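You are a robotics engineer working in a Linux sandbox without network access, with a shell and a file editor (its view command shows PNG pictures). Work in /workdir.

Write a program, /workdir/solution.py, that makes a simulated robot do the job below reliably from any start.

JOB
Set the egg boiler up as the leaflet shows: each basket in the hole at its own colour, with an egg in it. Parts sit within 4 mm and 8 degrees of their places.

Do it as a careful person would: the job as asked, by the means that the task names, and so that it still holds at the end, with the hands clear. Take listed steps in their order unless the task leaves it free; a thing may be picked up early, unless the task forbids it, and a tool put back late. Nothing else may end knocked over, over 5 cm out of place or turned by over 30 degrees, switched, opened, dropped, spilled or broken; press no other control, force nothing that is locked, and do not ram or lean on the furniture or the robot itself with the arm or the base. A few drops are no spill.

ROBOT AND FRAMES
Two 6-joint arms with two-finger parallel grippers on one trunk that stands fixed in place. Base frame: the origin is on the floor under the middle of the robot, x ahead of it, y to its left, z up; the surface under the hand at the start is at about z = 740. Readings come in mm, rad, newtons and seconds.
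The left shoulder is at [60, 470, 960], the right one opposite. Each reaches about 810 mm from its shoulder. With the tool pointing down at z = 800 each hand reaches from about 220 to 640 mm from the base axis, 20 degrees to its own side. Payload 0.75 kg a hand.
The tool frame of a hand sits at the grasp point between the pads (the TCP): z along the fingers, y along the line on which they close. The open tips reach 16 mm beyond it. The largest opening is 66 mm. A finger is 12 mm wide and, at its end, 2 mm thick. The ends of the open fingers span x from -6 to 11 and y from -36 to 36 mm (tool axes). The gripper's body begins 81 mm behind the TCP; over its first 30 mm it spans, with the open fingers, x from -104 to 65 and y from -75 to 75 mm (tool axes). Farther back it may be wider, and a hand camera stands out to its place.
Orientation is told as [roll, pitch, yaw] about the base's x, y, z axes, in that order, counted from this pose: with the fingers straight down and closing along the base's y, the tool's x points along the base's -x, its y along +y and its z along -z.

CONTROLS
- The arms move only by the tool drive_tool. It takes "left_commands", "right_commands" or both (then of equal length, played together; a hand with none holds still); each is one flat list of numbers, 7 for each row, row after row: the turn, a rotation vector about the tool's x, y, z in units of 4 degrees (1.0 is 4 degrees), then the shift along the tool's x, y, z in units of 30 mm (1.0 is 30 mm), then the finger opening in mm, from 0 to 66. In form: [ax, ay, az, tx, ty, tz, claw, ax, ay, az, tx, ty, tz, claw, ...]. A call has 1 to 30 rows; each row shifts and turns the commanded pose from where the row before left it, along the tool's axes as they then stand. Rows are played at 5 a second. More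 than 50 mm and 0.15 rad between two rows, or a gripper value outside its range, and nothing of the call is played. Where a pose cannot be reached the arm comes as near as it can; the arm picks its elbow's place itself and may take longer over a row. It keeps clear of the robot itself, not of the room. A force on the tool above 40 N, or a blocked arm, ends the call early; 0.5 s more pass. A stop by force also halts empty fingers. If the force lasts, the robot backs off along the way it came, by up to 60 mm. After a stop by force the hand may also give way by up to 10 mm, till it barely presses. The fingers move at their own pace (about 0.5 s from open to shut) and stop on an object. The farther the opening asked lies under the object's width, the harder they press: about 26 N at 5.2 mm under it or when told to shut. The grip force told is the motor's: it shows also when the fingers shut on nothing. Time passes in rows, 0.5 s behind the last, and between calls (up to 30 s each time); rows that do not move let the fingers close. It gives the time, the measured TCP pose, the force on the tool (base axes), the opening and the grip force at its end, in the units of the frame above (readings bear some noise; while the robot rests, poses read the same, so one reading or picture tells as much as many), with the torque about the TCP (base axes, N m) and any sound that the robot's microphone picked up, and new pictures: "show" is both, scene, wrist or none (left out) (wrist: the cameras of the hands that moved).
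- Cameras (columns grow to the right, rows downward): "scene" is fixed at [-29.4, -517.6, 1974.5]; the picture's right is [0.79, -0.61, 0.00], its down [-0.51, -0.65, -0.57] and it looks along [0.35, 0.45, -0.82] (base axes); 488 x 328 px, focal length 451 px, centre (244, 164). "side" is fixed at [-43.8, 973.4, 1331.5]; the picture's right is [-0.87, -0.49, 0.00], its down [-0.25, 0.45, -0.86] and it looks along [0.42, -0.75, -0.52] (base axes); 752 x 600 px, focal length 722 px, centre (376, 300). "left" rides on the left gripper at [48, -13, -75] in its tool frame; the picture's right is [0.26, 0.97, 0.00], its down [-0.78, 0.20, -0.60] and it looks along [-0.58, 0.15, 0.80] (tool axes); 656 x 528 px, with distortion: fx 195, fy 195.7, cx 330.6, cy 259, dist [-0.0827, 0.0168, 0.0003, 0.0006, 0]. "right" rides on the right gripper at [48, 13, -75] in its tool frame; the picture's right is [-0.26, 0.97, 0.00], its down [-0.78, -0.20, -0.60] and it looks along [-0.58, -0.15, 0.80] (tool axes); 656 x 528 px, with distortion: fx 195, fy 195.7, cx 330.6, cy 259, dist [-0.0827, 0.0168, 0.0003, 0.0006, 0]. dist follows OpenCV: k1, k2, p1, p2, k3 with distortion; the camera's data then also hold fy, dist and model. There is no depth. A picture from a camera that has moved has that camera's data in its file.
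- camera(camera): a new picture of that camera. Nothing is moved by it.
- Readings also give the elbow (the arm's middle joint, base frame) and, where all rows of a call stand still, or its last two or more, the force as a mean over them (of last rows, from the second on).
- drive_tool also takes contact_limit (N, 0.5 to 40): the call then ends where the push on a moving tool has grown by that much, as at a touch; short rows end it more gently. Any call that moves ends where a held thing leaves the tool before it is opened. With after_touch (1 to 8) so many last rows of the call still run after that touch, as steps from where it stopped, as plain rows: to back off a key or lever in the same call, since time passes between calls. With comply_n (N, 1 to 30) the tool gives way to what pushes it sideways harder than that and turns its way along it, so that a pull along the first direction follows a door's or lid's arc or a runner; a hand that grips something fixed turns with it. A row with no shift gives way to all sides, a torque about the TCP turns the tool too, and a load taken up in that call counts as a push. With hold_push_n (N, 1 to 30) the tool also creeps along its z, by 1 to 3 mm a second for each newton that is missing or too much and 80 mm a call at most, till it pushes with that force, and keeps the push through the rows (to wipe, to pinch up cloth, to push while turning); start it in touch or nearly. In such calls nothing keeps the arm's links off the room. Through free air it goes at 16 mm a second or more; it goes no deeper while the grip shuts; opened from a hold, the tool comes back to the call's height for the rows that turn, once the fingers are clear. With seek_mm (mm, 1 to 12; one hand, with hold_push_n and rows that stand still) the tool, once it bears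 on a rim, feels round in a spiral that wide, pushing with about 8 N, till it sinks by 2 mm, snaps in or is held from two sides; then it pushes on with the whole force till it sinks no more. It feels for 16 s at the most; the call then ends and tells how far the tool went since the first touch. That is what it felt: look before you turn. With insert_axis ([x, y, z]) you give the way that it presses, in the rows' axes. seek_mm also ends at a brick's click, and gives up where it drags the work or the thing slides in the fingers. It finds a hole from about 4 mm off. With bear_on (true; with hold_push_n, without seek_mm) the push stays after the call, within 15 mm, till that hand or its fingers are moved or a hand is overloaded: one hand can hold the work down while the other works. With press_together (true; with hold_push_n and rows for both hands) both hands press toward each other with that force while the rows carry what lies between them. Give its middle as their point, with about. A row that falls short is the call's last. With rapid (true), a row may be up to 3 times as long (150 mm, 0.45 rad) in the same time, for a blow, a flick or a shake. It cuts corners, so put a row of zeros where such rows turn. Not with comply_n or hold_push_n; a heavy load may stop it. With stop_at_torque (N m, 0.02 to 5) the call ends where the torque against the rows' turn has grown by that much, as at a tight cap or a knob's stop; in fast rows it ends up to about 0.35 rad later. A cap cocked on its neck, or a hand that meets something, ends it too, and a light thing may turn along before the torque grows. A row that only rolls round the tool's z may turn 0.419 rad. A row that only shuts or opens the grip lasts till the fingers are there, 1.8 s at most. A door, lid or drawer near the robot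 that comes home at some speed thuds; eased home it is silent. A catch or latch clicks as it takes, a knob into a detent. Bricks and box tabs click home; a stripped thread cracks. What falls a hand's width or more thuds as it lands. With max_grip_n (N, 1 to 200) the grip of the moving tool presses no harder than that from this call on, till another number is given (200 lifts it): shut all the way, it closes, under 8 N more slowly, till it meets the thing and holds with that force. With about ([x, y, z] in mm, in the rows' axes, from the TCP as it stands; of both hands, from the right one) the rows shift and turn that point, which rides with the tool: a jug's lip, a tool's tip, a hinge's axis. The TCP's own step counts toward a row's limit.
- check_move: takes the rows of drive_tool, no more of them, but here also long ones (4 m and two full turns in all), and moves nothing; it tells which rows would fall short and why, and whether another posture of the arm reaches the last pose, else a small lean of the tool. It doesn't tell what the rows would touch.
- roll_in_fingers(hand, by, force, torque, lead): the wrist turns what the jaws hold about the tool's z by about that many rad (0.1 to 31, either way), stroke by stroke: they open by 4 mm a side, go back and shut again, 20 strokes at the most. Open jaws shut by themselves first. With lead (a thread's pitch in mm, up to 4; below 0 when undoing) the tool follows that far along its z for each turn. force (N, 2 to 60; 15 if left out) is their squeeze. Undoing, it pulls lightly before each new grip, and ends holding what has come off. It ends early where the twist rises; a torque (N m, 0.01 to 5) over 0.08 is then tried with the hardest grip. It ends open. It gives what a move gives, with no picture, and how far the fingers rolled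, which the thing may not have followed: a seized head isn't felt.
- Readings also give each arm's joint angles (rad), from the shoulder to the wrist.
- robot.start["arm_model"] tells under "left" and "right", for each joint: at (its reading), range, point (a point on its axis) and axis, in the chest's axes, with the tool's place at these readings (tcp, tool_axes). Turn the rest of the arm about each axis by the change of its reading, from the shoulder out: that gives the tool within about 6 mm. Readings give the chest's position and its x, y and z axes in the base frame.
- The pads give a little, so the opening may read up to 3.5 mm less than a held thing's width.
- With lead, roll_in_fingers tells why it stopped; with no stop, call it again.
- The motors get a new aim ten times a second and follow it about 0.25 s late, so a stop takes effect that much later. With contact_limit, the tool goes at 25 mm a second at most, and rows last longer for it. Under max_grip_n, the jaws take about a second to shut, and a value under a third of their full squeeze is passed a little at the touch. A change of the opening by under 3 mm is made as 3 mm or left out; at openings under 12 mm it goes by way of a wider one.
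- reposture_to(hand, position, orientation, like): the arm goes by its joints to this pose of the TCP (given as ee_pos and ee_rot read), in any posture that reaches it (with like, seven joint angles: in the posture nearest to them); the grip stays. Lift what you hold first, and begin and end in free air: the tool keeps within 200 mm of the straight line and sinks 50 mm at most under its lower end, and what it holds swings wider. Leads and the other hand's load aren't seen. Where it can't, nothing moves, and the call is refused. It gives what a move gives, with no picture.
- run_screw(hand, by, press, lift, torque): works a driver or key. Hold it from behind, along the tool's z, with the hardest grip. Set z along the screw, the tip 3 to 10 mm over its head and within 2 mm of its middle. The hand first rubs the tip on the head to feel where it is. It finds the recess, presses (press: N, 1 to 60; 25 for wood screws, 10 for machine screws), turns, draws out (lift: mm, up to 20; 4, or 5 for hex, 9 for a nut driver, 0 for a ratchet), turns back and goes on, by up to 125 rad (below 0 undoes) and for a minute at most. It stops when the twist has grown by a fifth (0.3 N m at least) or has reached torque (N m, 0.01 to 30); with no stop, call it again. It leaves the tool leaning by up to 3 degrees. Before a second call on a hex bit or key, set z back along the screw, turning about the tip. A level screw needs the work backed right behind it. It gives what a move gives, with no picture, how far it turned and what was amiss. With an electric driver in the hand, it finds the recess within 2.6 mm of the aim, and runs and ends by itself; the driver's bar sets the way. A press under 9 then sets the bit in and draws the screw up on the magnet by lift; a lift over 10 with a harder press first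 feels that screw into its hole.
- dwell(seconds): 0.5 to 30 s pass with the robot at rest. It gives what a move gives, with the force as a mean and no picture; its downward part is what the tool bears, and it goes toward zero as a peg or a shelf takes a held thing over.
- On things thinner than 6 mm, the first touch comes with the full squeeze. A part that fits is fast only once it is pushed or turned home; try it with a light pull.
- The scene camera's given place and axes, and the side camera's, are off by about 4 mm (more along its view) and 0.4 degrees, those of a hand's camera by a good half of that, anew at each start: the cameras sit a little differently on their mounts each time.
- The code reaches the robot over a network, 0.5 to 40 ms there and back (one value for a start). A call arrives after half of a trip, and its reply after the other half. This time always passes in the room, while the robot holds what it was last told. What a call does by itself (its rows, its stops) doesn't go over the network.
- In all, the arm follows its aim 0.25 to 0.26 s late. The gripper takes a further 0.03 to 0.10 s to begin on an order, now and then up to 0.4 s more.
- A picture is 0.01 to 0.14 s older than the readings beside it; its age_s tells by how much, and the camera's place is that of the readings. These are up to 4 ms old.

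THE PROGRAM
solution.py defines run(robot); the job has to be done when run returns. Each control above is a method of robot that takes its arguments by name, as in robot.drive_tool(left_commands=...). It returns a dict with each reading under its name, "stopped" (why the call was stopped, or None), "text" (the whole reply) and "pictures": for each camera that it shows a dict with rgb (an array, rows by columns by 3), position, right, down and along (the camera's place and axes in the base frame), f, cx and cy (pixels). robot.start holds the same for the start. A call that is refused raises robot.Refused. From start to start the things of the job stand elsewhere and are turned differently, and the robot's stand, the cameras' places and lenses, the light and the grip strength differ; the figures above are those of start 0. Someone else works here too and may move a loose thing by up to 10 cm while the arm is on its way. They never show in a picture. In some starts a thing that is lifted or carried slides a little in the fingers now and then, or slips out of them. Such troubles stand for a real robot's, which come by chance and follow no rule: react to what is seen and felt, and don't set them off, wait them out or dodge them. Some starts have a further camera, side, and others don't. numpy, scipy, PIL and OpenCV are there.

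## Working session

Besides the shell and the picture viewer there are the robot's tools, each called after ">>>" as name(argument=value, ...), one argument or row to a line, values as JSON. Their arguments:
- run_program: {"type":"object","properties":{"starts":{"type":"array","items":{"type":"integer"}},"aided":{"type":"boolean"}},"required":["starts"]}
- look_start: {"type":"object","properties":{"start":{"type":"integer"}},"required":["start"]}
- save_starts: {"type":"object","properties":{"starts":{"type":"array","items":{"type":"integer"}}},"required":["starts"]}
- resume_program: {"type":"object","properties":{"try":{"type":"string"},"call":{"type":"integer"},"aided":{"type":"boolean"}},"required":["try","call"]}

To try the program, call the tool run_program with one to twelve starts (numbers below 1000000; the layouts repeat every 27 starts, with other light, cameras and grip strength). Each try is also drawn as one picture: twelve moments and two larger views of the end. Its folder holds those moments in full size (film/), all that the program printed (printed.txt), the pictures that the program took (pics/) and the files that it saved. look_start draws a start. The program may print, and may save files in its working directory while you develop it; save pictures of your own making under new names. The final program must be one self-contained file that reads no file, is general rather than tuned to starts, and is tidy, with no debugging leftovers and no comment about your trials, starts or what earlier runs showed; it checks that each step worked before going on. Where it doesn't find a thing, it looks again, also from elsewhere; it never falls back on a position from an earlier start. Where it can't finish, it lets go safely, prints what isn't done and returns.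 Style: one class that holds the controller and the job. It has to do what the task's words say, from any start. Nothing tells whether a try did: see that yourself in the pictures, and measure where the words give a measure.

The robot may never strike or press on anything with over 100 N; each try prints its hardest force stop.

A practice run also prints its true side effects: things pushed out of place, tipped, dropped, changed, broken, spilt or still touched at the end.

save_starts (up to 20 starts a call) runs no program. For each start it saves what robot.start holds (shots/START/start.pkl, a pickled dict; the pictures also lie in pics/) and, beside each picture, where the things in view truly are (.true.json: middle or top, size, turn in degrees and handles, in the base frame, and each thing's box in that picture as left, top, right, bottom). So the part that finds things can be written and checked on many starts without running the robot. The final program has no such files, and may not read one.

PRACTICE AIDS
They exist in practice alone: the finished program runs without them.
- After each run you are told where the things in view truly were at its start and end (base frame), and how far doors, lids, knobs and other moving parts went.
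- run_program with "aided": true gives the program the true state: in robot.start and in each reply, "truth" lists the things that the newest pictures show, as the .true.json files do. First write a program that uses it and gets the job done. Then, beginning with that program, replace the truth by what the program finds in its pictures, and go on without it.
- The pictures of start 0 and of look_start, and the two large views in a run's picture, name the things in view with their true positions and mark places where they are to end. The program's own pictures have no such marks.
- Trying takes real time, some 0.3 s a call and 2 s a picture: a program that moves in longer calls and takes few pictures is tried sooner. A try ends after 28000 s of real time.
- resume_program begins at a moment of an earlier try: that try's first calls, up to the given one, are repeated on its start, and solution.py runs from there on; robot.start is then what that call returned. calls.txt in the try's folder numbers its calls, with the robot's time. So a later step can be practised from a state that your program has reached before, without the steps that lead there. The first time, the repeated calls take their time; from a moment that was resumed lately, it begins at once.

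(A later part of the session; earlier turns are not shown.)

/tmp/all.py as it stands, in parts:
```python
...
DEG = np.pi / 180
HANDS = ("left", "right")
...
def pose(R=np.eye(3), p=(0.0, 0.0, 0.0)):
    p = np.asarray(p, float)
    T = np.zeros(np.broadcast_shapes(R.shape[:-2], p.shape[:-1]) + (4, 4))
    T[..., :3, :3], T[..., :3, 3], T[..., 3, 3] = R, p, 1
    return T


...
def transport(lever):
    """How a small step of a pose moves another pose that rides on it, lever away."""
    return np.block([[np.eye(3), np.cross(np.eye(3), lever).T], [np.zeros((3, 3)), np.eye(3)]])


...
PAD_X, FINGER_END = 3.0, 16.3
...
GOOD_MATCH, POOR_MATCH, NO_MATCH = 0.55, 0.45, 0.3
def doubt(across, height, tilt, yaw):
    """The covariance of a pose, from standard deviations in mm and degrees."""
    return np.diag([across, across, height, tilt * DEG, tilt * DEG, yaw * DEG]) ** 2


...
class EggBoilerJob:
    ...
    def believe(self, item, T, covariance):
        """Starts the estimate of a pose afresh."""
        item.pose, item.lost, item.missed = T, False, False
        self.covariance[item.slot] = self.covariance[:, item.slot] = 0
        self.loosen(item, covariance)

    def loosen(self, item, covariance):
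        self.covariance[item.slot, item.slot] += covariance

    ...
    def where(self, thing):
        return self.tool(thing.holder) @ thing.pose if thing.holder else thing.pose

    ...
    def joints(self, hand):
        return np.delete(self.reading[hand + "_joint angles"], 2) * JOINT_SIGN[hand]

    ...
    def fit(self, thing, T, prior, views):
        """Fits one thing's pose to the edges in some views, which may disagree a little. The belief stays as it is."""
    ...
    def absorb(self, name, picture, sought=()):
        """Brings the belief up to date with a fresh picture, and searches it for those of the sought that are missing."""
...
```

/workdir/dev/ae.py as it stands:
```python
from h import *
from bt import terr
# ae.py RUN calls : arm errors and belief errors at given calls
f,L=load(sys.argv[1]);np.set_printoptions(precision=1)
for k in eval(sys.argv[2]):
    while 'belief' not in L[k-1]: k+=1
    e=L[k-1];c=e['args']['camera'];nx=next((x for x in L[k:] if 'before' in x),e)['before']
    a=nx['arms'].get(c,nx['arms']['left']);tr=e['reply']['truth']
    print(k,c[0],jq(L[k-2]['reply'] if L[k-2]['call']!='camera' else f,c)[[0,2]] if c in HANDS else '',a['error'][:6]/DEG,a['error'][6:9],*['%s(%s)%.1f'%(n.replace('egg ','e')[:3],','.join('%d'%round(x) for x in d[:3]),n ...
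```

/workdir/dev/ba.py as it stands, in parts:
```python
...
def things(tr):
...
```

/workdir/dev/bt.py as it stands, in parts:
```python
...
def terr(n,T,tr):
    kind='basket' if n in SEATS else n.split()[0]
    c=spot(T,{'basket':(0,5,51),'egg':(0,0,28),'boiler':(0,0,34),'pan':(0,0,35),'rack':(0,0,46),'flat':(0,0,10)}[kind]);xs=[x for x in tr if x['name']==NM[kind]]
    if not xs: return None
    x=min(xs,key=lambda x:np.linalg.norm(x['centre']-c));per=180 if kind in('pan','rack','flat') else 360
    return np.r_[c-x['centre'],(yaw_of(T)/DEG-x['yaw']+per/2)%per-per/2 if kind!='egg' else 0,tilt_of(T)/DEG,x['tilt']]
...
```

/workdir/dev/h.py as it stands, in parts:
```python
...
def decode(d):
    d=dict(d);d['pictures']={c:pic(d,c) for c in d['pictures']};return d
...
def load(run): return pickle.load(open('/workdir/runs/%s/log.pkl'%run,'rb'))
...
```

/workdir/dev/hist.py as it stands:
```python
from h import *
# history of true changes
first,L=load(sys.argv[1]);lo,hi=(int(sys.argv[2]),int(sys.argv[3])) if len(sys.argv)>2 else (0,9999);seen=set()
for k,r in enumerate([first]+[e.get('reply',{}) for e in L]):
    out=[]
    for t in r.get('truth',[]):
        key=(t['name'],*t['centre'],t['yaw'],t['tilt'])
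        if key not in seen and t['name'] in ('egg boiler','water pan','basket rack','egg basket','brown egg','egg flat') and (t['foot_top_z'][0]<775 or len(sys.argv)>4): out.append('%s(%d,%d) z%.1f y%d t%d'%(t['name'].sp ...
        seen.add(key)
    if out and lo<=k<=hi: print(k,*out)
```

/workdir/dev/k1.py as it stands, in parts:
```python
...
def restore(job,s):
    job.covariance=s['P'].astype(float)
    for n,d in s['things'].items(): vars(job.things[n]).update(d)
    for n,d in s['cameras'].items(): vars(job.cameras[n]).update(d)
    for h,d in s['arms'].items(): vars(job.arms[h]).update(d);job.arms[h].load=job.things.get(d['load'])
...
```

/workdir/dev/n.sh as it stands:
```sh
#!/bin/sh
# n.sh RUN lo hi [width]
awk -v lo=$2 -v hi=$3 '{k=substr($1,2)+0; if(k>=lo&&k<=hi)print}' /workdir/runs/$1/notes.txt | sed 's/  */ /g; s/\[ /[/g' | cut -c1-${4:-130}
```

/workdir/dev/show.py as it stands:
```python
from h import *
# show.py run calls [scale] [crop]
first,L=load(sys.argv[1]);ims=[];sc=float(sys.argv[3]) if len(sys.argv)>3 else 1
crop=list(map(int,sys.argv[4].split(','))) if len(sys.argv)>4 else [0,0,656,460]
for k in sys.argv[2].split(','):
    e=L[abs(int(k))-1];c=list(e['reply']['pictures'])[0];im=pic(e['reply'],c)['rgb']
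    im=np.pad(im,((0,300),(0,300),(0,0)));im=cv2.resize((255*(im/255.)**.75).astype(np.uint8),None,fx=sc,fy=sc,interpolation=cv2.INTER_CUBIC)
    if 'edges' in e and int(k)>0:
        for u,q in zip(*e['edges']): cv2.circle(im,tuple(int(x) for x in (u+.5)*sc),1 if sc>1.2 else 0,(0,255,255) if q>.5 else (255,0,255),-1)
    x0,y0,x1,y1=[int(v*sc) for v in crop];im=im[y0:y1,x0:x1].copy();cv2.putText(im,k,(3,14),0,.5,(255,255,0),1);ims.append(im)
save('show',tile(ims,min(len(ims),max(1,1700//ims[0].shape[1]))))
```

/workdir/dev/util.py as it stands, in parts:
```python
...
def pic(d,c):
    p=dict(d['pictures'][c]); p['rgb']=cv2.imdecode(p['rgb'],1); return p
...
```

View /workdir/v/show.png

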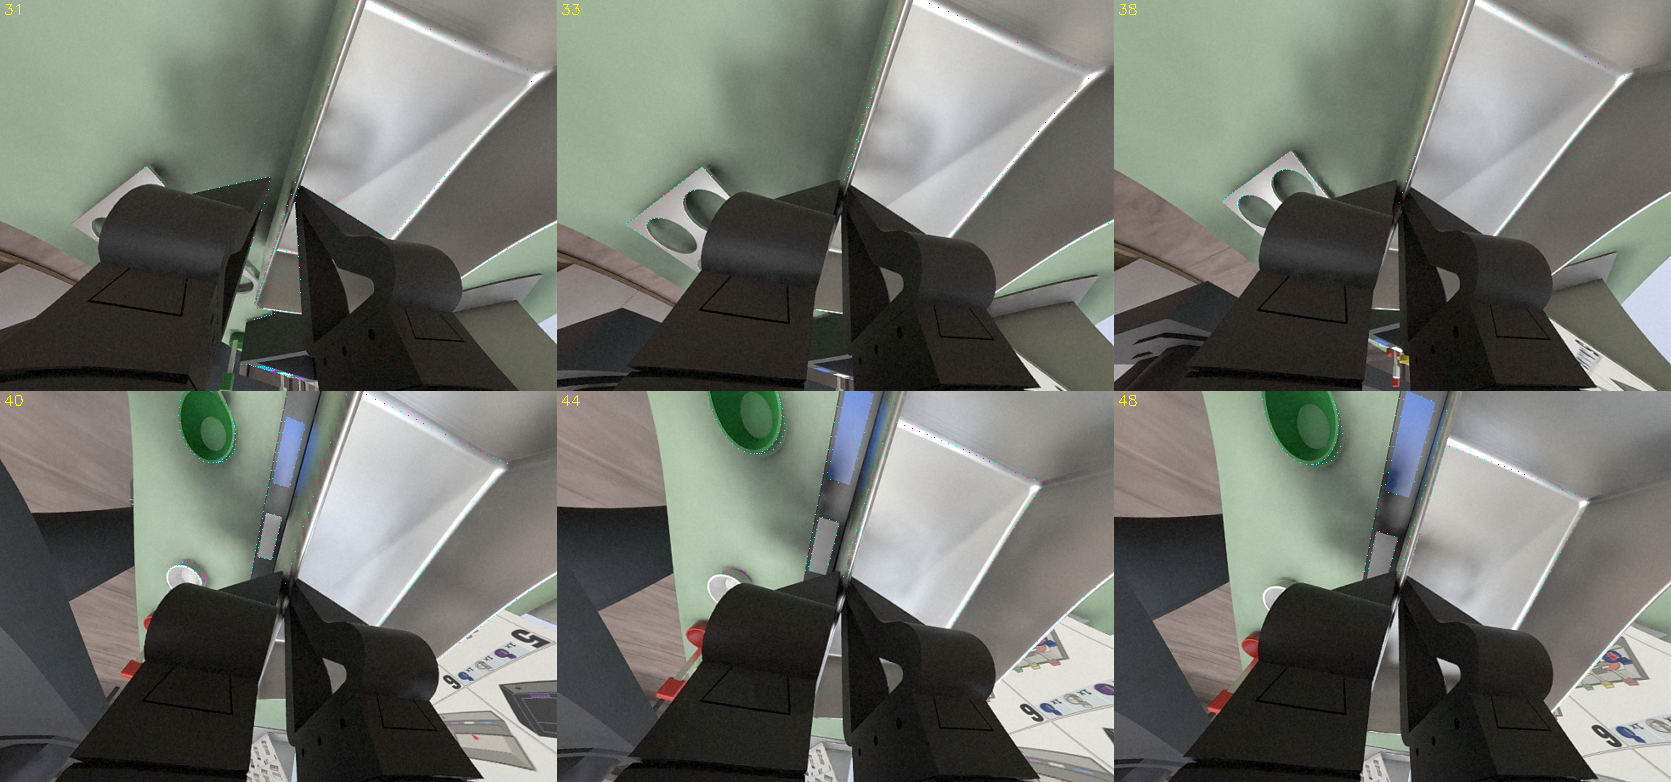

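```bash
cd /workdir/dev && export OMP_NUM_THREADS=1 OPENBLAS_NUM_THREADS=1; python3 show.py 014_start103 31,38 2.1 256,0,656,440; cat ../src/30_image.py; cat bt.py | head -30; cat r2.py k1.py
```

```text
# ------------------------------------------------------------------ pictures

TABLE_RGB = np.array([136.0, 156.0, 132.0])
HUES = {"red": (2, 11, 0.45), "egg": (30, 9, 0.28), "yellow": (52, 8, 0.47), "green": (128, 20, 0.42),
        "blue": (220, 16, 0.4), "purple": (268, 18, 0.3)}
ROUNDS = ((1.0, 0.2), (0.3, 0.05), (0.05, 0.01))
ARM_RADIUS = 48.0


def project(lens, camera, points):
    """Pixel places of points, and whether each lies in the picture."""
    local = (points - camera[:3, 3]) @ camera[:3, :3]
    depth = np.maximum(local[..., 2], 1.0)
    x, y = local[..., 0] / depth, local[..., 1] / depth
    k1, k2, p1, p2, k3 = lens.dist
    r2 = x * x + y * y
    gain = 1 + r2 * (k1 + r2 * (k2 + r2 * k3))
    u = lens.fx * (x * gain + 2 * p1 * x * y + p2 * (r2 + 2 * x * x)) + lens.cx - 0.5
    v = lens.fy * (y * gain + p1 * (r2 + 2 * y * y) + 2 * p2 * x * y) + lens.cy - 0.5
    return np.stack([u, v], -1), (local[..., 2] > 10) & (u > 3) & (u < lens.width - 4) & (v > 3) & (v < lens.height - 4)


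def sample(image, pixels):
    flat = np.clip(pixels, -1e3, 1e4).astype(np.float32).reshape(-1, 2)
    grid = np.pad(flat, ((0, 1024 - len(flat) % 1024), (0, 0))).reshape(-1, 1024, 2)
    values = cv2.remap(image, grid, None, cv2.INTER_LINEAR, borderMode=cv2.BORDER_REPLICATE)
    return values.reshape((-1,) + image.shape[2:])[:len(flat)].reshape(pixels.shape[:-1] + image.shape[2:])


def colour_maps(rgb):
    """For each colour, how much each pixel of a white-balanced picture looks like it (0 to 1)."""
    hue, saturation, value = cv2.split(cv2.cvtColor(rgb, cv2.COLOR_RGB2HSV))

    def tinted(centre, width, least):
        off = np.abs((hue - centre + 180) % 360 - 180)
        return ramp(off, width + 6, width) * ramp(saturation, least * 0.7, least * 1.1) * ramp(value, 15, 35)

    maps = {name: tinted(*spec) for name, spec in HUES.items()}
    red, green, blue = cv2.split(rgb)
    maps["table"] = ramp(np.maximum(red, blue) / (green + 1), 0.95, 0.905) * ramp(saturation, 0.45, 0.33) * ramp(value, 40, 70)
    plain = ramp(saturation, 0.4, 0.28) * (1 - maps["table"])
    maps["steel"] = plain * ramp(value, 25, 50)
    maps["white"] = plain * ramp(value, 70, 110)
    maps["paper"] = maps["white"] * ramp(blue - red, 10, 2) * ramp(saturation, 0.2, 0.15)
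    maps["black"] = np.maximum(ramp(value, 60, 40), plain * ramp(value, 125, 85))
    return maps


def hidden_by(body, T, eye, points, margin):
    """Which points a convex body at pose T, grown by margin, hides from the eye."""
    start = (eye - T[:3, 3]) @ T[:3, :3]
    rays = (points - eye) @ T[:3, :3]
    length = np.linalg.norm(rays, axis=1)
    rays = rays / length[:, None]
    ahead = body.centre - start
    along = np.clip(rays @ ahead, 0, length)
    near = np.linalg.norm(ahead - rays * along[:, None], axis=1) < np.linalg.norm(body.half) + margin
    hidden = np.zeros(len(points), bool)
    if near.any():
        rays, length = rays[near], length[near]
        slope = rays @ body.planes[:, :3].T + 1e-12
        reach = (margin - body.planes[:, :3] @ start - body.planes[:, 3]) / slope
        enter = np.where(slope < 0, reach, 0).max(1)
        leave = np.where(slope > 0, reach, np.inf).min(1)
        blocked = (enter < leave) & (enter < length - 1)
        if body.mouth:
            entry = start + rays * enter[:, None] - body.centre
            through_mouth = (entry[:, 2] > body.half[2] + margin - 0.01) & (np.abs(entry[:, :2]) < body.mouth).all(1)
            blocked &= ~(through_mouth & (leave > length - 2))
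        hidden[near] = blocked
    return hidden


def showing(edges, T, eye):
    """Which pieces of an edge set are turned so that they make an edge for the eye."""
    local = np.r_[(eye - T[:3, 3]) @ T[:3, :3], 1.0]
    return (edges.face_a @ local > 0) != (edges.face_b @ local > 0)


def edge_candidates(view, edges, reach, keep=4):
    """Offsets along the edges' normals at which the picture has an edge, and how well each suits."""
    pixels, normals, colours = edges.pixels, edges.normals, edges.colours
    steps = np.arange(-reach - 2, reach + 2.25, 0.5)
    line = pixels[:, None] + normals[:, None] * steps[:, None]
    aside = normals[:, None, ::-1] * [1, -1]
    profile = sum(sample(view.tone, line + k * aside) for k in (-1, 0, 1)) / 3
    slope = np.linalg.norm(profile[:, 2:] - profile[:, :-2], axis=2)
    own = np.zeros(line.shape[:2])
    for colour in set(colours):
        own[colours == colour] = sample(view.maps[colour], line[colours == colour])
    before, here, after = slope[:, 2:-4], slope[:, 3:-3], slope[:, 4:-2]
    quality = ((here >= before) & (here > after)) * here ** 2 / (here ** 2 + 0.4 ** 2)
    quality *= (0.15 + 0.85 * own[:, :-8]) * (1 - 0.7 * own[:, 8:])
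    offset = steps[4:-4] + 0.25 * np.clip((after - before) / np.maximum(2 * here - before - after, 1e-6), -1, 1)
    best = np.argsort(-quality, axis=1)[:, :keep]
    return np.take_along_axis(offset, best, 1), np.take_along_axis(quality, best, 1)


def in_sight(view, items, points, owners, arm_radius):
    """Which points are hidden neither by the items nor by an arm. owners index into items."""
    eye = view.camera[:3, 3]
    rays, length = unit(points - eye), np.linalg.norm(points - eye, axis=1)
    balls = view.arm_points - eye
    along = rays @ balls.T
    free = ~(((balls ** 2).sum(1) - along ** 2 < arm_radius ** 2) & (along > 0) & (along < length[:, None])).any(1)
    for k, (_, look, T) in enumerate(items):
        for body in look.solids:
            for chosen, margin in ((free & (owners != k), 1.5), (free & (owners == k), -0.3)):
                if chosen.any():
                    free[chosen] = ~hidden_by(body, T, eye, points[chosen], margin)
    return free


def outline(view, items, wanted, arms=True):
    """The pieces of edge that a view should show of the wanted items, and how a shift moves each across itself."""
    parts = []
    for k in wanted:
        _, look, T = items[k]
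        for edges in look.edges:
            on = showing(edges, T, view.camera[:3, 3])
            parts.append((apply(T, edges.middle[on]), edges.span[on] @ T[:3, :3].T, edges.outward[on] @ T[:3, :3].T,
                          np.full(on.sum(), k), np.full(on.sum(), edges.colour), np.full(on.sum(), edges.telling)))
    columns = [np.concatenate(column) for column in zip(*parts)]
    keep = project(view.lens, view.camera, columns[0])[1]
    keep[keep] = in_sight(view, items, columns[0][keep], columns[3][keep], ARM_RADIUS * arms)
    points, spans, outward, owners, colours, telling = (column[keep] for column in columns)
    pixels = project(view.lens, view.camera, points)[0]
    slopes = np.stack([project(view.lens, view.camera, points + 0.01 * axis)[0] - pixels for axis in np.eye(3)], -1) / 0.01
    tangents = np.einsum("nij,nj->ni", slopes, spans)
    normals = unit(tangents)[:, ::-1] * [1, -1]
    normals *= np.sign(np.einsum("ni,nij,nj->n", normals, slopes, outward))[:, None]
    return Record(points=points, pixels=pixels, normals=normals, colours=colours, owners=owners, telling=telling,
                  pulls=np.einsum("ni,nij->nj", normals, slopes),
                  weights=np.minimum(1, np.linalg.norm(tangents, axis=1) / 5))


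def search_reach(rows, prior, share):
    """How many pixels to either side an edge may lie."""
    return int(np.clip(2.5 * share * np.sqrt(((rows @ prior) * rows).sum(1).max(initial=0)), 4, 28))


def align(rows, weights, offsets, quality, prior, moved, shares):
    """One round of a robust fit of edges that have several candidates each.

    rows tell how the state moves each edge; it has already moved from its prior mean by moved.
    Gives the further step, the new covariance and how well each edge was found.
    """
    spread = np.sqrt(np.maximum(((rows @ prior) * rows).sum(1), 0))
    step = np.zeros_like(moved)
    for share in np.geomspace(*shares, 7):
        blur = np.hypot(np.minimum(share * spread, 15), 1.0 + share)
        votes = quality * np.exp(-0.5 * ((offsets - (rows @ step)[:, None]) / blur[:, None]) ** 2)
        found = votes.sum(1) / (votes.sum(1) + 0.15)
        measured = (votes * offsets).sum(1) / (votes.sum(1) + 1e-12) + rows @ moved
        weighted = rows.T * (found * weights / blur ** 2)
        posterior = np.linalg.solve(np.eye(len(prior)) + prior @ (weighted @ rows), prior)
        step = posterior @ (weighted @ measured) - moved
    votes = (quality * np.exp(-0.5 * (offsets - (rows @ step)[:, None]) ** 2)).sum(1)
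    return step, (posterior + posterior.T) / 2, votes / (votes + 0.15)


def agreement(found, weights, telling):
    """How well a thing's edges were found, from 0 to about 0.85. Its handle or marks have to agree as well."""
    whole = weights @ found / (weights.sum() + 1e-9)
    return min(whole, 0.1 + ((weights * telling) @ found + whole) / (weights @ telling + 1))


def contrast(view, edges, moves, margin):
    """For each move of the edges, how much more of their colour lies just inside them than just outside."""
    score = np.zeros(len(moves))
    for colour in set(edges.colours):
        own = np.flatnonzero(edges.colours == colour)
        some = own[::len(own) // 40 + 1]
        weights = edges.weights[some] * edges.weights[own].sum() / edges.weights[some].sum()
        for side in (-1, 1):
            points = edges.points[some] + side * margin * unit(edges.pulls[some])
            pixels, inside = project(view.lens, view.camera, apply(moves, points))
            score -= side * ((sample(view.maps[colour], pixels) - 0.5) * inside) @ weights
    return score


from h import *
from d1 import NM
# bt.py run lo hi names : belief minus truth
def terr(n,T,tr):
    kind='basket' if n in SEATS else n.split()[0]
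    c=spot(T,{'basket':(0,5,51),'egg':(0,0,28),'boiler':(0,0,34),'pan':(0,0,35),'rack':(0,0,46),'flat':(0,0,10)}[kind]);xs=[x for x in tr if x['name']==NM[kind]]
    if not xs: return None
    x=min(xs,key=lambda x:np.linalg.norm(x['centre']-c));per=180 if kind in('pan','rack','flat') else 360
    return np.r_[c-x['centre'],(yaw_of(T)/DEG-x['yaw']+per/2)%per-per/2 if kind!='egg' else 0,tilt_of(T)/DEG,x['tilt']]
if __name__=='__main__':
  f,L=load(sys.argv[1])
  for k in range(int(sys.argv[2]),int(sys.argv[3])+1):
    e=L[k-1]
    if 'belief' in e: print(k,*['%s %s'%(n,' '.join('%5.1f'%v for v in d)) for n in sys.argv[4].split(',') if n in e['belief'] and (d:=terr(n,e['belief'][n],e['reply']['truth'])) is not None],sep=' | ')
from h import *
from k1 import restore
from bt import terr
# replay the pictures of a run through the present tracker: r2.py run start:hi,... [v]
class Job(EggBoilerJob):
    def note(s,*a):
        if a[0] in('slid',): super().note(s.k,*a)
    def note_view(s,v): pass
for st in sys.argv[2].split(','):
    st,hi=st.split(':');f,L=load('%s_start%s'%(sys.argv[1],st));job=Job(Record(start=decode(f)));begun=False;t0=time.time();n=0;E={'held':[],'seated':[]}
    for k,e in enumerate(L[:int(hi)]):
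        job.k=k+1
        if 'reply' not in e: continue
        if e['call']!='camera': job.reading=e['reply'];continue
        b=e['before'];c=e['args']['camera']
        if not b['tries']: continue
        if not begun: restore(job,b);begun=True
        for h,a in job.arms.items():
            a.opening=b['arms'][h]['opening'];l=b['arms'][h]['load']
            if a.load and not l:
                t=a.load;T=job.where(t);H=min(job.homes(t),key=lambda H:np.linalg.norm(H-T));job.detach(h,(H if t.kind!="egg" else standing(*H[:2,3],yaw_of(T),H[2,3])) if np.linalg.norm((H-T)[:3,3])<15 else standing(*T[:2,3],yaw_of(T)))
            if l and not a.load:
                t=job.things[l];job.believe(t,b['things'][l]['pose'],doubt(.5,.3,.4,.4));job.loosen(t,job.slack(t,.7));t.holder=h;a.load=t
            elif l and np.abs(a.pictured-job.joints(h)).max()>.08: job.loosen(a.load,job.slack(a.load,1.2))
        job.absorb(c,pic(e['reply'],c));n+=1
        tr=e['reply']['truth'];d={t.name:terr(t.name,job.where(t),tr) for t in job.known() if t.shown>20};d={k:v for k,v in d.items() if v is not None}
        g=[v[:3] for n_,v in d.items() if n_=='boiler'] or [v[:3] for n_,v in d.items() if not job.things[n_].holder]
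        if not g: continue
        g=np.median(g,0);out=[]
        for n_,v in d.items():
            t=job.things[n_];v[:3]-=g
            if t.holder or job.seated(t): E['held' if t.holder else 'seated'].append(v[:4])
            if np.abs(v[:3]).max()>3 or abs(v[3])>4 or t.missed: out.append('%s%s(%s|%d/%.2f)'%(n_,'*'*bool(t.holder),','.join('%d'%round(x) for x in v[:4]),t.shown,t.match))
        if out and len(sys.argv)>3: print(k+1,*out)
    print(st,'%.2f s/pic'%((time.time()-t0)/n),{k:(np.sqrt(np.mean(np.square(v),0)),np.abs(v).max(0)) for k,v in E.items()},flush=True)
from h import *
from d1 import NM
# true hand poses from pictures, against true things
def restore(job,s):
    job.covariance=s['P'].astype(float)
    for n,d in s['things'].items(): vars(job.things[n]).update(d)
    for n,d in s['cameras'].items(): vars(job.cameras[n]).update(d)
    for h,d in s['arms'].items(): vars(job.arms[h]).update(d);job.arms[h].load=job.things.get(d['load'])
if __name__=='__main__':
 for st in sys.argv[2].split(','):
  f,L=load('%s_start%s'%(sys.argv[1],st));job=EggBoilerJob(Record(start=decode(f)));out=[];base=None;n=0
  for k,e in enumerate(L):
    if 'reply' not in e: continue
    if e['call']!='camera': job.reading=e['reply'];continue
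    h=e['args']['camera']
    if k<20 or h not in HANDS: continue
    n+=1
    if n>170: break
    restore(job,e['before']);base=base or e['before']
    job.arms[h].error=base['arms'][h]['error'].copy();job.cameras[h].pose=base['cameras'][h]['pose']
    job.covariance[:]=0
    for t in job.things.values():
        if t.pose is None: continue
        if t.holder: job.believe(t,t.pose,doubt(3,3,3,3));continue
        c=spot(t.pose,(0,5*(t.kind=='basket'),28*(t.kind=='egg')));xs=[x for x in e['reply']['truth'] if x['name']==NM[t.kind]]
        x=xs and min(xs,key=lambda x:np.linalg.norm(x['centre'][:2]-c[:2]))
        if t.kind=='leaflet': continue
        if not xs or np.linalg.norm(x['centre'][:2]-c[:2])>25 or x['tilt']>1: t.lost=True;continue
        yaw=x['yaw']*DEG
        T=standing(*x['centre'][:2],yaw,x['foot_top_z'][0])@pose(p=(0,-5*(t.kind=='basket'),0))
        job.believe(t,T,doubt(.4,.3,.2,.4))
    job.loosen(job.arms[h],np.diag(np.r_[np.array([.4,.4,.4,1.5,1.5,1.5])*DEG,np.zeros(6)])**2)
    if out and out[-1]['h']==h and 0: job.arms[h].error=out[-1]['err'].copy()
    v=job.develop(h,pic(e['reply'],h));P=job.covariance.copy();job.track(v);job.covariance=P;job.track(v)
    sh=sum(t.shown for t in job.known() if not t.holder);m=sum(t.shown*t.match for t in job.known() if not t.holder)/(sh+1)
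    sl=job.arms[h].slot
    out.append(dict(k=k+1,h=h,q=job.joints(h),err=job.arms[h].error.copy(),P=job.covariance[sl,sl],tool=v.tools[h],cam=v.camera,shown=sh,match=m,load=job.arms[h].load and job.arms[h].load.kind,base=base['arms'][h]['error'],mount=base['cameras'][h]['pose']))
  pickle.dump(out,open('/tmp/k1_%s.pkl'%st,'wb'))
```

View /workdir/v/show.png

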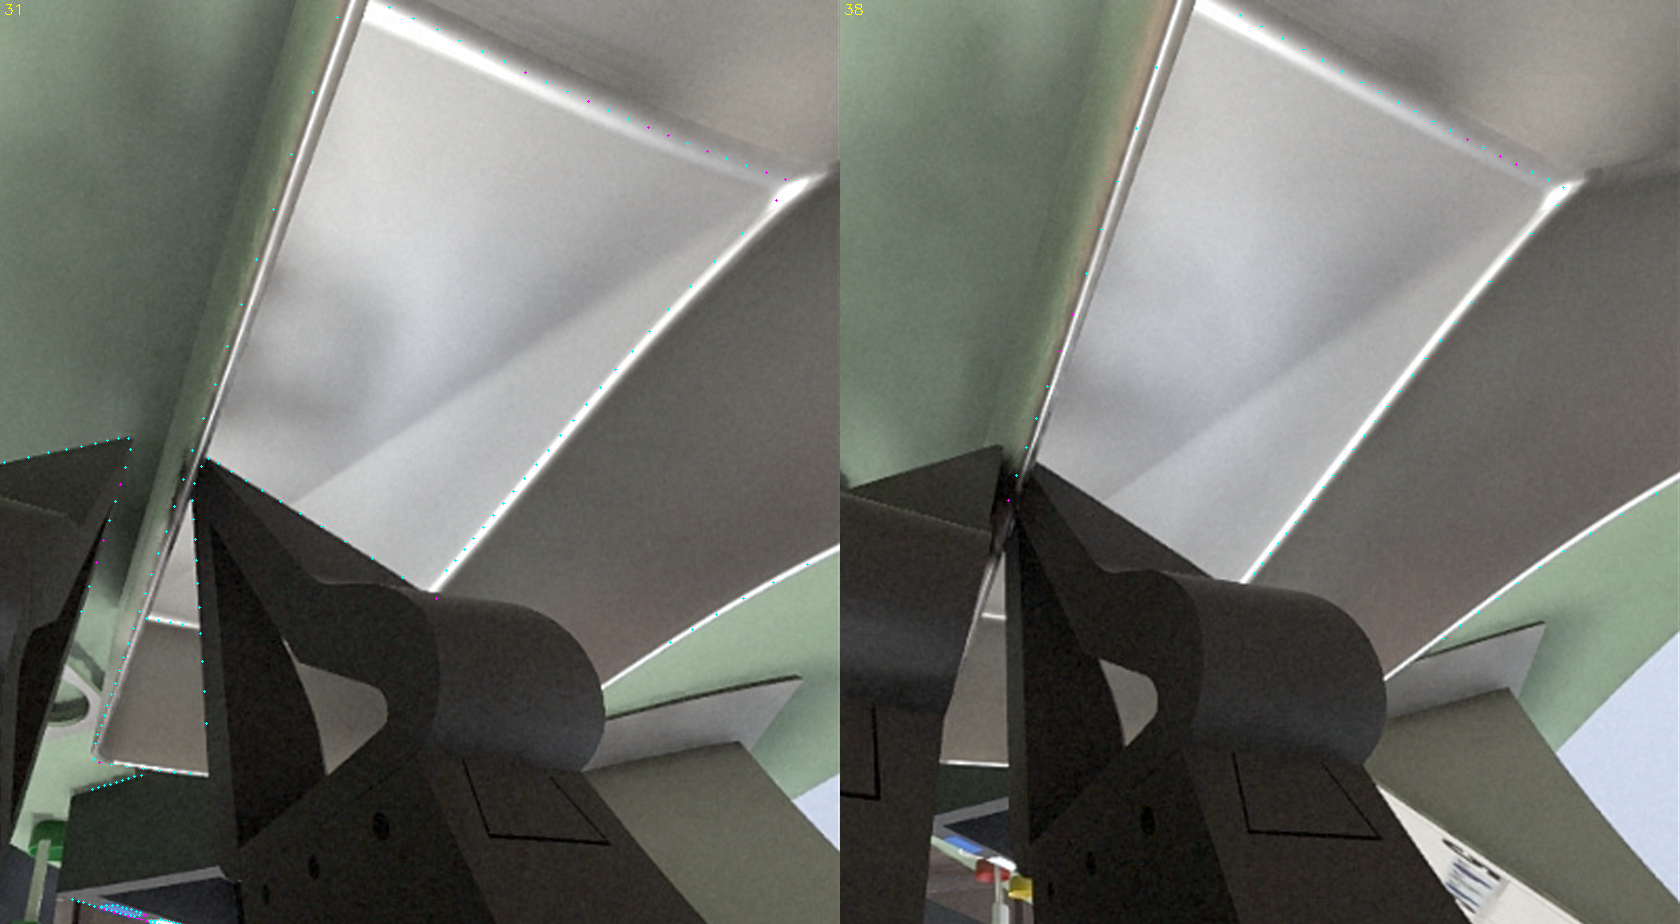

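```bash
cd /workdir/dev && export OMP_NUM_THREADS=1 OPENBLAS_NUM_THREADS=1; for s in 100 101; do echo == $s; ./n.sh 014_start$s 20 75 110 | grep -v "guess\|hop\|look" | head -24; python3 ae.py 014_start$s "range(31,66,3)" pan,boiler | cut -c1-6,62-; python3 hist.py 014_start$s 20 66 a | cut -c1-70 | paste -sd' ' | sed 's/pan//g'; done
```

```text
== 100
[30 88] bottom [-0.2 0.5 0.5] 0.57 [1.6 0.3 -0.8] [0.0, -1.4, 1.5]
[31 90] width 2.90 20.70 [0.2 0. -0.5 -0.5 -0.3 0.1]
[37 95] slid pan 0.25 0.65 0.08 0.24 [-1.6 8.5 9.4 -8.5 -1.2 0.1]
[37 95] place 3.42 boiler [0. 0. 20.] slide 5.40
[39 100] slid pan 0.59 0.64 0.15 0.23 [-3.6 3.4 3.7 -3.1 -0. -0.4]
[43 104] slid pan 0.40 0.57 0.10 0.18 [7.1 1.4 -6.5 -1.1 8.2 -1. ]
[46 107] slid pan 0.50 0.58 0.12 0.22 [0.4 2.3 -7.5 -2.5 4.7 -1.1]
[46 107] SETBACK the place has changed
[50 112] route pan boiler left 2.53 3 [5.6 97.7 12.9 1. ]
[50 112] place 5.29 None [590. 540. 740.] slide 0.00
[52 117] slid pan 0.56 0.65 0.15 0.21 [5.5 -5. 14. 5.4 2.3 -1. ]
[52 117] SETBACK the place has changed
[52 117] route pan boiler left 2.49 3 [423.7 14.9 5.8 36.3]
[52 117] place 3.61 boiler [0. 0. 20.] slide 1.60
[58 126] slid pan 0.37 0.58 0.11 0.20 [10.9 -2.1 -2.8 1.8 12.4 -2. ]
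[58 126] SETBACK the place has changed
[62 132] route pan boiler left 2.53 3 [6.9 96.1 12.4 0.3]
[62 132] place 3.47 boiler [0. 0. 20.] slide 0.00
[72 141] bottom [2.6 0.2 20.7] 11.32 [-2.2 -2. -7.3] [-5.0, 6.8, 15.8]
[72 141] SETBACK it does not go in
32 l [1] pan(3,2,0)0.7
37 l [ ] pan(2,3,0)0.7
37 l [ ] pan(2,3,0)0.7
41 l [0.2] pan(1,6,1)0.6 boi(0,2,0)0.8
43 l [0.5] pan(0,8,5)0.6 boi(0,2,0)0.8
46 l [0.7] pan(-2,11,12)0.6 boi(0,2,0)0.8
52 l [0.4] pan(-2,9,-1)0.7
52 l [0.4] pan(-2,9,-1)0.7
56 l [0.4] pan(2,10,1)0.6 boi(0,2,0)0.9
58 l [0.4] pan(2,12,-3)0.6 boi(0,2,0)0.8
64 l [0.3] pan(1,11,-2)0.6 boi(0,3,0)0.8
64 l [0.3] pan(1,11,-2)0.6 boi(0,3,0)0.8
31 (579,497) z740.0 y41 t0 33 (579,496) z740.0 y41 t1 34 (577,498) z740.0 y41 t4 35 (575,499) z743.0 y41 t8 36 (579,499) z768.0 y41 t7 38 (477,135) z817.0 y83 t2 40 (479,132) z802.0 y83 t2 42 (480,129) z769.0 y82 t11 44 (480,129) z759.0 y82 t14 48 (479,132) z763.0 y82 t13 49 (481,128) z781.0 y82 t14 50 (483,126) z818.0 y81 t14 51 (597,535) z768.0 y119 t4 53 (478,126) z831.0 y82 t2 55 (479,129) z808.0 y83 t1 57 (480,124) z768.0 y82 t12 59 (479,125) z768.0 y82 t12 60 (476,125) z776.0 y82 t11 61 (476,122) z791.0 y82 t12 62 (478,127) z836.0 y82 t12 63 (477,126) z828.0 y82 t3 65 (479,125) z808.0 y83 t2
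== 101
[31 91] bottom [-0.1 -0.4 0.3] 0.06 [-1. -1.1 -4. ] [1.1, 0.1, 2.5]
[32 92] width 2.70 32.90 [-0.1 -0. 0.3 -0.1 0.6 -0.5]
[33 92] slid pan 0.67 0.71 0.31 0.38 [0.4 -0.8 -0. -0.2 0.4 -0.7]
[38 98] place 2.59 boiler [0. 0. 20.] slide 4.04
[44 107] slid pan 0.29 0.57 0.08 0.17 [1.1 6.1 -4.4 -7.6 2. 0.4]
[54 116] bottom [-1.7 -0.1 -4.5] -0.52 [2.1 5.7 -5.1] [-6.2, 0.8, 6.6]
[61 123] released pan [476.4 218.4 759.6] [4.4 0.1 0.2 0.8] 0.34
[61 123] route rack pan left 0.31 12 [340.7 24.2 0.1 17. ]
[71 135] bottom [-0.6 1. -0.4] -1.64 [0.4 -0.1 1.6] [1.0, 0.3, 2.0]
[72 137] width 11.60 32.60 [0.4 -0.2 -0.4 -0.3 -0.3 0.2]
31 l [] pan(-1,-4,-1)0.7 boi(-3,1,0)0.8
38 l [pan(-2,-3,0)0.7 boi(-3,1,0)0.5
38 l [pan(-2,-3,0)0.7 boi(-3,1,0)0.5
40 l [] pan(-4,-1,2)0.6 boi(-3,1,0)0.8
44 l [] pan(-5,-1,0)0.6 boi(-3,1,0)0.8
46 l [] pan(-8,-1,-10)0.3 boi(-3,1,0)0.9
49 l [] pan(-8,-1,-17)0.3 boi(-3,1,0)0.8
54 l [] pan(-8,1,-28)0.2 boi(-3,1,0)0.8
56 l [] pan(-9,1,-23)0.3 boi(0,1,0)0.8
61 l [] pan(-9,2,-23)0.3 boi(0,1,-1)0.8
61 l [] pan(-9,2,-23)0.3 boi(0,1,-1)0.8
65 l [
32 (613,527) z740.0 y174 t0 34 (612,528) z740.0 y174 t0 35 (611,527) z740.0 y174 t3 36 (610,525) z748.0 y174 t4 37 (614,525) z775.0 y175 t4 39 (480,220) z818.0 y85 t1 41 (486,218) z804.0 y86 t2 43 (486,216) z790.0 y86 t7 45 (485,216) z789.0 y86 t8 47 (486,215) z785.0 y86 t10 48 (485,216) z779.0 y86 t12 50 (486,215) z773.0 y86 t15 51 (485,215) z767.0 y86 t17 52 (485,215) z763.0 y86 t19 53 (485,216) z762.0 y85 t20 55 (485,216) z759.0 y85 t21
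```

```bash
cd /workdir
cat dev/ed.py; cat > dev/pr.py <<'E'
from h import *
from k1 import restore
from bt import terr
# replay the pan carry through the present tracker: pr.py run start:hi,...   (error of pan relative to boiler: along, across, z | believed/true tilt)
class Job(EggBoilerJob):
    def note(s,*a): s.slid=a[0]=='slid'
    def note_view(s,v): pass
exec(os.environ.get('X',''))
for st in sys.argv[2].split(','):
    st,hi=st.split(':');f,L=load('%s_start%s'%(sys.argv[1],st));job=Job(Record(start=decode(f)));begun=False;out=[]
    for k,e in enumerate(L[:int(hi)]):
        if 'reply' not in e: continue
        if e['call']!='camera': job.reading=e['reply'];continue
        b=e['before'];c=e['args']['camera'];h=b['things']['pan']['holder']
        if not h:
            begun=False;continue
        if c not in HANDS and not os.environ.get('FIX'): continue
        if not begun: restore(job,b);begun=True;pan=job.things['pan'];job.believe(pan,pan.pose,job.slack(pan,.3) if os.environ.get('T') else doubt(.5,.3,.4,.4))
        elif np.abs(job.arms[h].pictured-job.joints(h)).max()>.08: job.loosen(pan,job.slack(pan,1.3))
        job.slid=False;job.absorb(c,pic(e['reply'],c));tr=e['reply']['truth'];bo=job.things['boiler']
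        d,g=terr('pan',job.where(pan),tr),terr('boiler',bo.pose,tr)
        if d is None or g is None or bo.shown<20 or np.linalg.norm((job.where(pan)-bo.pose)[:2,3])>40: continue
        v=(d-g)[:3]@bo.pose[:3,:3];out.append('%d%s%s(%.0f,%.0f,%.0f|%.0f/%.0f %.1f)'%(k+1,c[1]*(c not in HANDS),'*'*job.slid,*v,d[4],d[5],pan.match))
    print(st,*out,flush=True)
E
export OMP_NUM_THREADS=1 OPENBLAS_NUM_THREADS=1; cd dev; python3 pr.py 014 103:80,100:72,101:50
cat > /tmp/x1.py <<'E'
def slack(thing, share):
    G = transport(thing.pose[:3, 3] - (PAD_X, 0, 10)) * share * np.array([SX, SY, SX, 2*DEG, 2 * DEG, DEG])
    return G @ G.T
def catch_up(self, load, view):
    still, *slid = (self.fit(load, load.pose, self.slack(load, share), [view]) for share in (0.7,2,4,8))
    best = max(slid, key=lambda fit: fit.closeness * (fit.shown > 0.7 * still.shown))
    if best.closeness > still.closeness + 0.06 and best.match > max(still.match + 0.03, GOOD_MATCH):
        self.note("slid")
        self.believe(load, best.pose, self.slack(load, 1))
Job.slack=staticmethod(slack);Job.catch_up=catch_up
E
echo; T=1 X="SX=.05;SY=.05;exec(open('/tmp/x1.py').read())" python3 pr.py 014 103:80,100:72,101:50
```

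```text
import glob,re
def files(): return sorted(glob.glob('/workdir/src/*.py'))+['/workdir/dev/debug.py']
def sub(a,b):
    hits=[f for f in files() if a in open(f).read()]
    assert len(hits)==1 and open(hits[0]).read().count(a)==1,(len(hits),a)
    s=open(hits[0]).read();open(hits[0],'w').write(s.replace(a,b))
def method(name,new):
    """replace a method (or top-level function) by new text; empty deletes"""
    for f in files():
        s=open(f).read()
        m=re.search(r'^(    @staticmethod\n)?    def %s\(.*?(?=^    def |^    @|^    # -----|^\S|\Z)'%name,s,re.S|re.M)
        if m:
            tail='\n' if m.group(0).endswith('\n\n') else ''
            open(f,'w').write(s[:m.start()]+(new.strip('\n')+'\n'+tail if new else '')+s[m.end():]);return
    raise KeyError(name)
103 40(-2,-1,4|6/4 0.6) 42(-2,-1,3|6/4 0.6) 44*(-6,2,-3|10/9 0.6) 48(-9,1,-7|9/14 0.5) 54*(-8,2,-5|11/14 0.7) 56(-9,3,-4|2/2 0.6) 58(-8,3,-4|4/0 0.6) 64(-8,3,-4|1/4 0.6) 66(-7,3,-4|0/4 0.7) 68*(-6,3,-5|11/10 0.6) 71(-8,3,-6|13/14 0.5) 77(-6,3,-3|3/4 0.7) 79(-7,3,-2|3/1 0.7)
100 39(1,0,1|4/2 0.7) 41(1,2,1|4/2 0.6) 43*(-1,-1,6|9/11 0.6) 46*(-2,-0,4|14/14 0.6) 54(-6,-1,0|2/2 0.6) 56(-6,-0,1|2/1 0.6) 58*(-9,1,-2|13/12 0.6) 64(-8,-0,-1|2/3 0.6) 66(-8,-0,-1|1/2 0.5) 68(-12,-1,-3|1/10 0.3) 72(-12,-0,-4|1/14 0.3)
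101 40(2,-1,2|2/1 0.6) 42(-2,-2,4|0/2 0.6) 44*(2,-2,1|8/7 0.6) 46(-1,-5,-12|3/8 0.3) 49(-1,-5,-19|4/12 0.3)

103 40(-2,0,1|5/4 0.6) 42(-2,0,0|5/4 0.6) 44*(-1,1,0|8/9 0.6) 48*(0,0,-1|12/14 0.6) 54*(-0,1,-1|14/14 0.7) 56(-2,1,-1|3/2 0.6) 58(-1,1,-1|1/0 0.6) 64(-2,1,-1|5/4 0.6) 66(-1,1,-0|4/4 0.6) 68*(0,1,-1|10/10 0.6) 71(-1,1,-2|12/14 0.6) 77(0,2,-2|2/4 0.6) 79(-1,1,-1|2/1 0.6)
100 39(1,1,-0|3/2 0.6) 41(2,1,1|4/2 0.6) 43(-2,1,1|3/11 0.5) 46(-3,1,1|4/14 0.4) 54(2,-0,-1|1/2 0.6) 56(1,0,-0|1/1 0.6) 58*(1,1,-0|12/12 0.6) 64(2,-0,-1|2/3 0.5) 66(2,-0,-1|1/2 0.5) 68(-3,-1,-4|1/10 0.3) 72(-3,-1,-5|1/14 0.3)
101 40(0,1,0|2/1 0.5) 42(0,-0,1|1/2 0.6) 44*(1,1,1|7/7 0.6) 46(-2,-2,-9|1/8 0.4) 49(-4,-2,-15|1/12 0.4)
```

```bash
cd /workdir && for k in pan rack; do grep -h "released $k" runs/01[124]_*/notes.txt | awk '{print $NF}' | sort -n | paste -sd' '; done; grep -h "released \(red\|yel\|gre\|blu\|whi\|pur\)" runs/01[24]_*/notes.txt | awk '{print $NF}' | sort -n | head -20 | paste -sd' '; grep -h "released egg" runs/01[24]_*/notes.txt | awk '{print $NF}' | sort -n | head -20 | paste -sd' '; export OMP_NUM_THREADS=1; cd dev; python3 sum.py 014 117,99,95,104,105,106,107,108,109 q | cut -c1-900
```

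```text
0.34 0.51 0.52 0.54 0.55 0.55 0.56 0.56 0.56 0.57 0.57 0.57 0.58 0.58 0.59 0.59 0.60 0.60 0.60 0.61 0.62 0.62 0.63 0.64 0.64 0.65 0.65 0.66 0.67 0.67 0.67 0.68 0.68 0.72
0.49 0.50 0.51 0.54 0.55 0.56 0.57 0.57 0.57 0.57 0.58 0.59 0.59 0.60 0.60 0.61 0.61 0.62 0.62 0.62 0.62 0.62 0.62 0.63 0.63 0.63 0.64 0.64 0.65 0.66 0.67 0.84
0.46 0.52 0.55 0.55 0.55 0.56 0.57 0.57 0.58 0.59 0.59 0.60 0.60 0.60 0.60 0.60 0.60 0.61 0.61 0.61
0.57 0.60 0.61 0.62 0.62 0.62 0.63 0.64 0.64 0.64 0.65 0.66 0.66 0.66 0.66 0.67 0.67 0.67 0.68 0.68
== 117 calls 963 t 1342 
 174 yellow>rac L12 c1 P slid@195(-2,1,5) ok(0.7,0) 
 218 green>rac L12 c6 T slid@237(1,2,5) 
 369 white>rac L12 c0 P b@401(2,-2,15|11) SETB@401(it does not go in) 
 435 purple>rac R12 c1 P slid@460(-2,1,6) ok(3.0,13) 
 931 red>rac L12 c1 P slid@950(-0,1,5) b@950(-0,-2,-5|-1) ok(2.5,1)
== 99 calls 1079 t 1504 
 19 pan>boi L3 c3 b@31(-0,-0,-3|-3) P slid@50(6,6,6) b@50(6,4,-2|-3) ok(1.4,0) 
 179 green>rac L12 c1 P slid@198(-2,1,4) slid@209(0,-2,4) b@209(-2,-3,-5|0) ok(2.1,1) 
 407 e3>red L43 c3 P ok(0.4,0) insp@453(e1) SEEK@453(e2 False 16.48 0.78) insp@459(e2) 
 576 e4>blu L43 c3 P SETB@608(blue does not show as expected) SEEK@612(blue False 26.00 0.28) 
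 620 e4>blu L43 c3 P SETB@635(blue does not show as expected) SEEK@639(blue False 26.00 0.28) 
 647 e4>blu L43 c3 P SETB@664(blue does not show as expected) SEEK@668(blue False 26.00 0.22) 
== 95 calls 673 t 861 
== 104 calls 1048 t 1507 
 218 blue>rac R12 c3 slid@231(-2,-2,-5) slid@236(1,-0,5) T b@246(-0,1,3|0) 
 292 white>rac L12 c0 P slid@311(0,1,5) b@326(0,0,2|10) ok(1.5,0) 
 452 e1>gre R43 c6 slid@470(5,-1,4) T 
 529 e6>blu R43 c8 SETB@543(the grip missed) SEEK@547(e6 False 45.72 0.65) insp@553(e6) SEEK@553(flat False 240.08 0.21) 
 559 purple>rac L12 c0 P ok(1.2,2) SEEK@586(e6 False 1.60 0.24) insp@593(e6) 
 593 e6>blu R43 c9 slid@612(14,-1,-4) T SEEK@630(e1 False 0.00 0.00) insp@637(e1) SEEK@637(e5 False 0.00 0.00) insp@644(e5) SEEK@644(flat False 155.21 0.46) 
 650 e6>blu L43 c3 P ok(0.6,0) SEEK@690(e2 False 0.00 0.00) insp@698(e2) SEEK@698(e4 False 0.00 0.00) insp@704(e4) 
 704 e5>pur R43 c7 SETB@719(the grip missed) SEEK@723(e5 False 36.73 0.80) insp@729(e5) 
 729 e5>pur R43 c7 SETB@742(the grip missed) SEEK@746(e4 False 0.00 0.00) insp@752(e4) 
 752 e5>pur R43 c7 SETB@766(the grip missed) SEEK@770(e5 False 35.38 0.78) insp@776(e5) 
 776 e2>pur R43 c6 T SEEK@812(flat False 29.86 0.21) 
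 858 e4>yel R43 c6 slid@877(5,-1,-4) T 
 934 e5>whi R43 c6 SETB@950(the grip missed) SEEK@954(e5 False 35.93 0.80) insp@960(e5) 
 960 e5>whi R43 c5 slid@972(5,-2,2) T 
== 105 calls 812 t 1046 
 100 red>rac L12 c0 P slid@119(1,1,-4) ok(0.9,1) 
 178 green>rac L12 c1 P slid@197(-0,1,7) ok(2.3,2) 
 255 blue>rac L12 c0 P slid@275(0,0,6) ok(2.0,1) 
== 106 calls 929 t 1216 
 400 e4>gre L43 c9 P slid@419(4,2,-0) SETB@419(the place has changed) 
 555 e3>pur R43 c9 T SETB@581(the place has changed) 
== 107 calls 1232 t 1675 
 19 pan>boi L3 c2 STOP@36(clock: 97.4left_ee_pos: [536.7, 443.0, 8) SETB@36(stopped in row 4 (left hand): the held t) SEEK@36(pan True 70.00 0.60) 
 46 pan>boi L3 c2 SETB@50(pan does not show as expected) SEEK@54(pan False 106.95 0.05) 
 60 pan>boi L3 c3 P slid@80(10,6,11) SETB@80(the place has changed) 
 221 green>rac L12 c1 SETB@223(green does not show as expected) SEEK@223(green False 61.71 0.41) 
 230 green>rac L12 c1 P b@259(1,0,8|8) SETB@259(it does not go in) 
 263 green>rac L12 c1 P b@276(1,1,9|11) SETB@276(it does not go in) 
 374 blue>rac R12 c3 T slid@395(2,-1,12) 
 491 purple>rac L12 c1 b@501(-0,0,-3|-3) P slid@511(5,-0,-6) ok(0.6,4) 
 598 e6>gre R43 c7 STOP@616(clock: 842.1left_ee_pos: [334.4, 465.5, ) SETB@616(stopped in row 4 (right hand): the held ) STOP@617(clock: 844.1left_ee_pos: [334.4, 465.6, ) SETB@617(stopped in row 3 (right hand): the held ) SEEK@621(e6 True 41.39 0.84) 
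 673 e6>gre L43 c3 P ok(3.8,0) SEEK@713(green False 49.12 0.21) 
== 108 calls 999 t 1323 
 138 yellow>rac L12 c1 P b@168(2,-1,15|9) SETB@168(it does not go in) 
 293 white>rac L12 c0 slid@305(1,-1,-6) P b@325(0,-1,5|10) ok(2.7,0) 
 407 e4>red L43 c5 b@418(-2,1,-9|-8) STOP@420(clock: 556.5left_ee_pos: [503.2, -30.6, ) SETB@420(stopped in row 2 (left hand): the held t) 
 424 e4>red L43 c5 b@436(-3,1,-9|-9) SETB@439(the grip missed) SEEK@443(e4 False 30.58 0.51) insp@451(e4) 
 882 e2>yel L43 c2 P slid@919(6,-1,-0) b@919(5,2,-0|-0) ok(1.3,0) 
== 109 calls 897 t 1182 
 57 rack>pan L12 c0 P STOP@75(clock: 139.0left_ee_pos: [329.8, 437.9, ) SETB@75(stopped in row 5 (left hand): the held t) SEEK@75(rack True 201.21 0.85) 
 472 e2>gre R43 c7 slid@485(6,1,0) slid@490(-6,-1,1) T 
 708 e3>yel R43 c4 STOP@724(clock: 960.4left_ee_pos: [335.4, 471.3, ) SETB@724(stopped in row 4 (right hand): the held ) STOP@726(clock: 962.3left_ee_pos: [335.4, 471.3, ) SETB@726(stopped in row 2 (right hand): the held ) SEEK@730(e3 True 38.59 0.71) 
 777 e3>yel L43 c2 P slid@806(3,-0,12) ok(0.8,0) 
```

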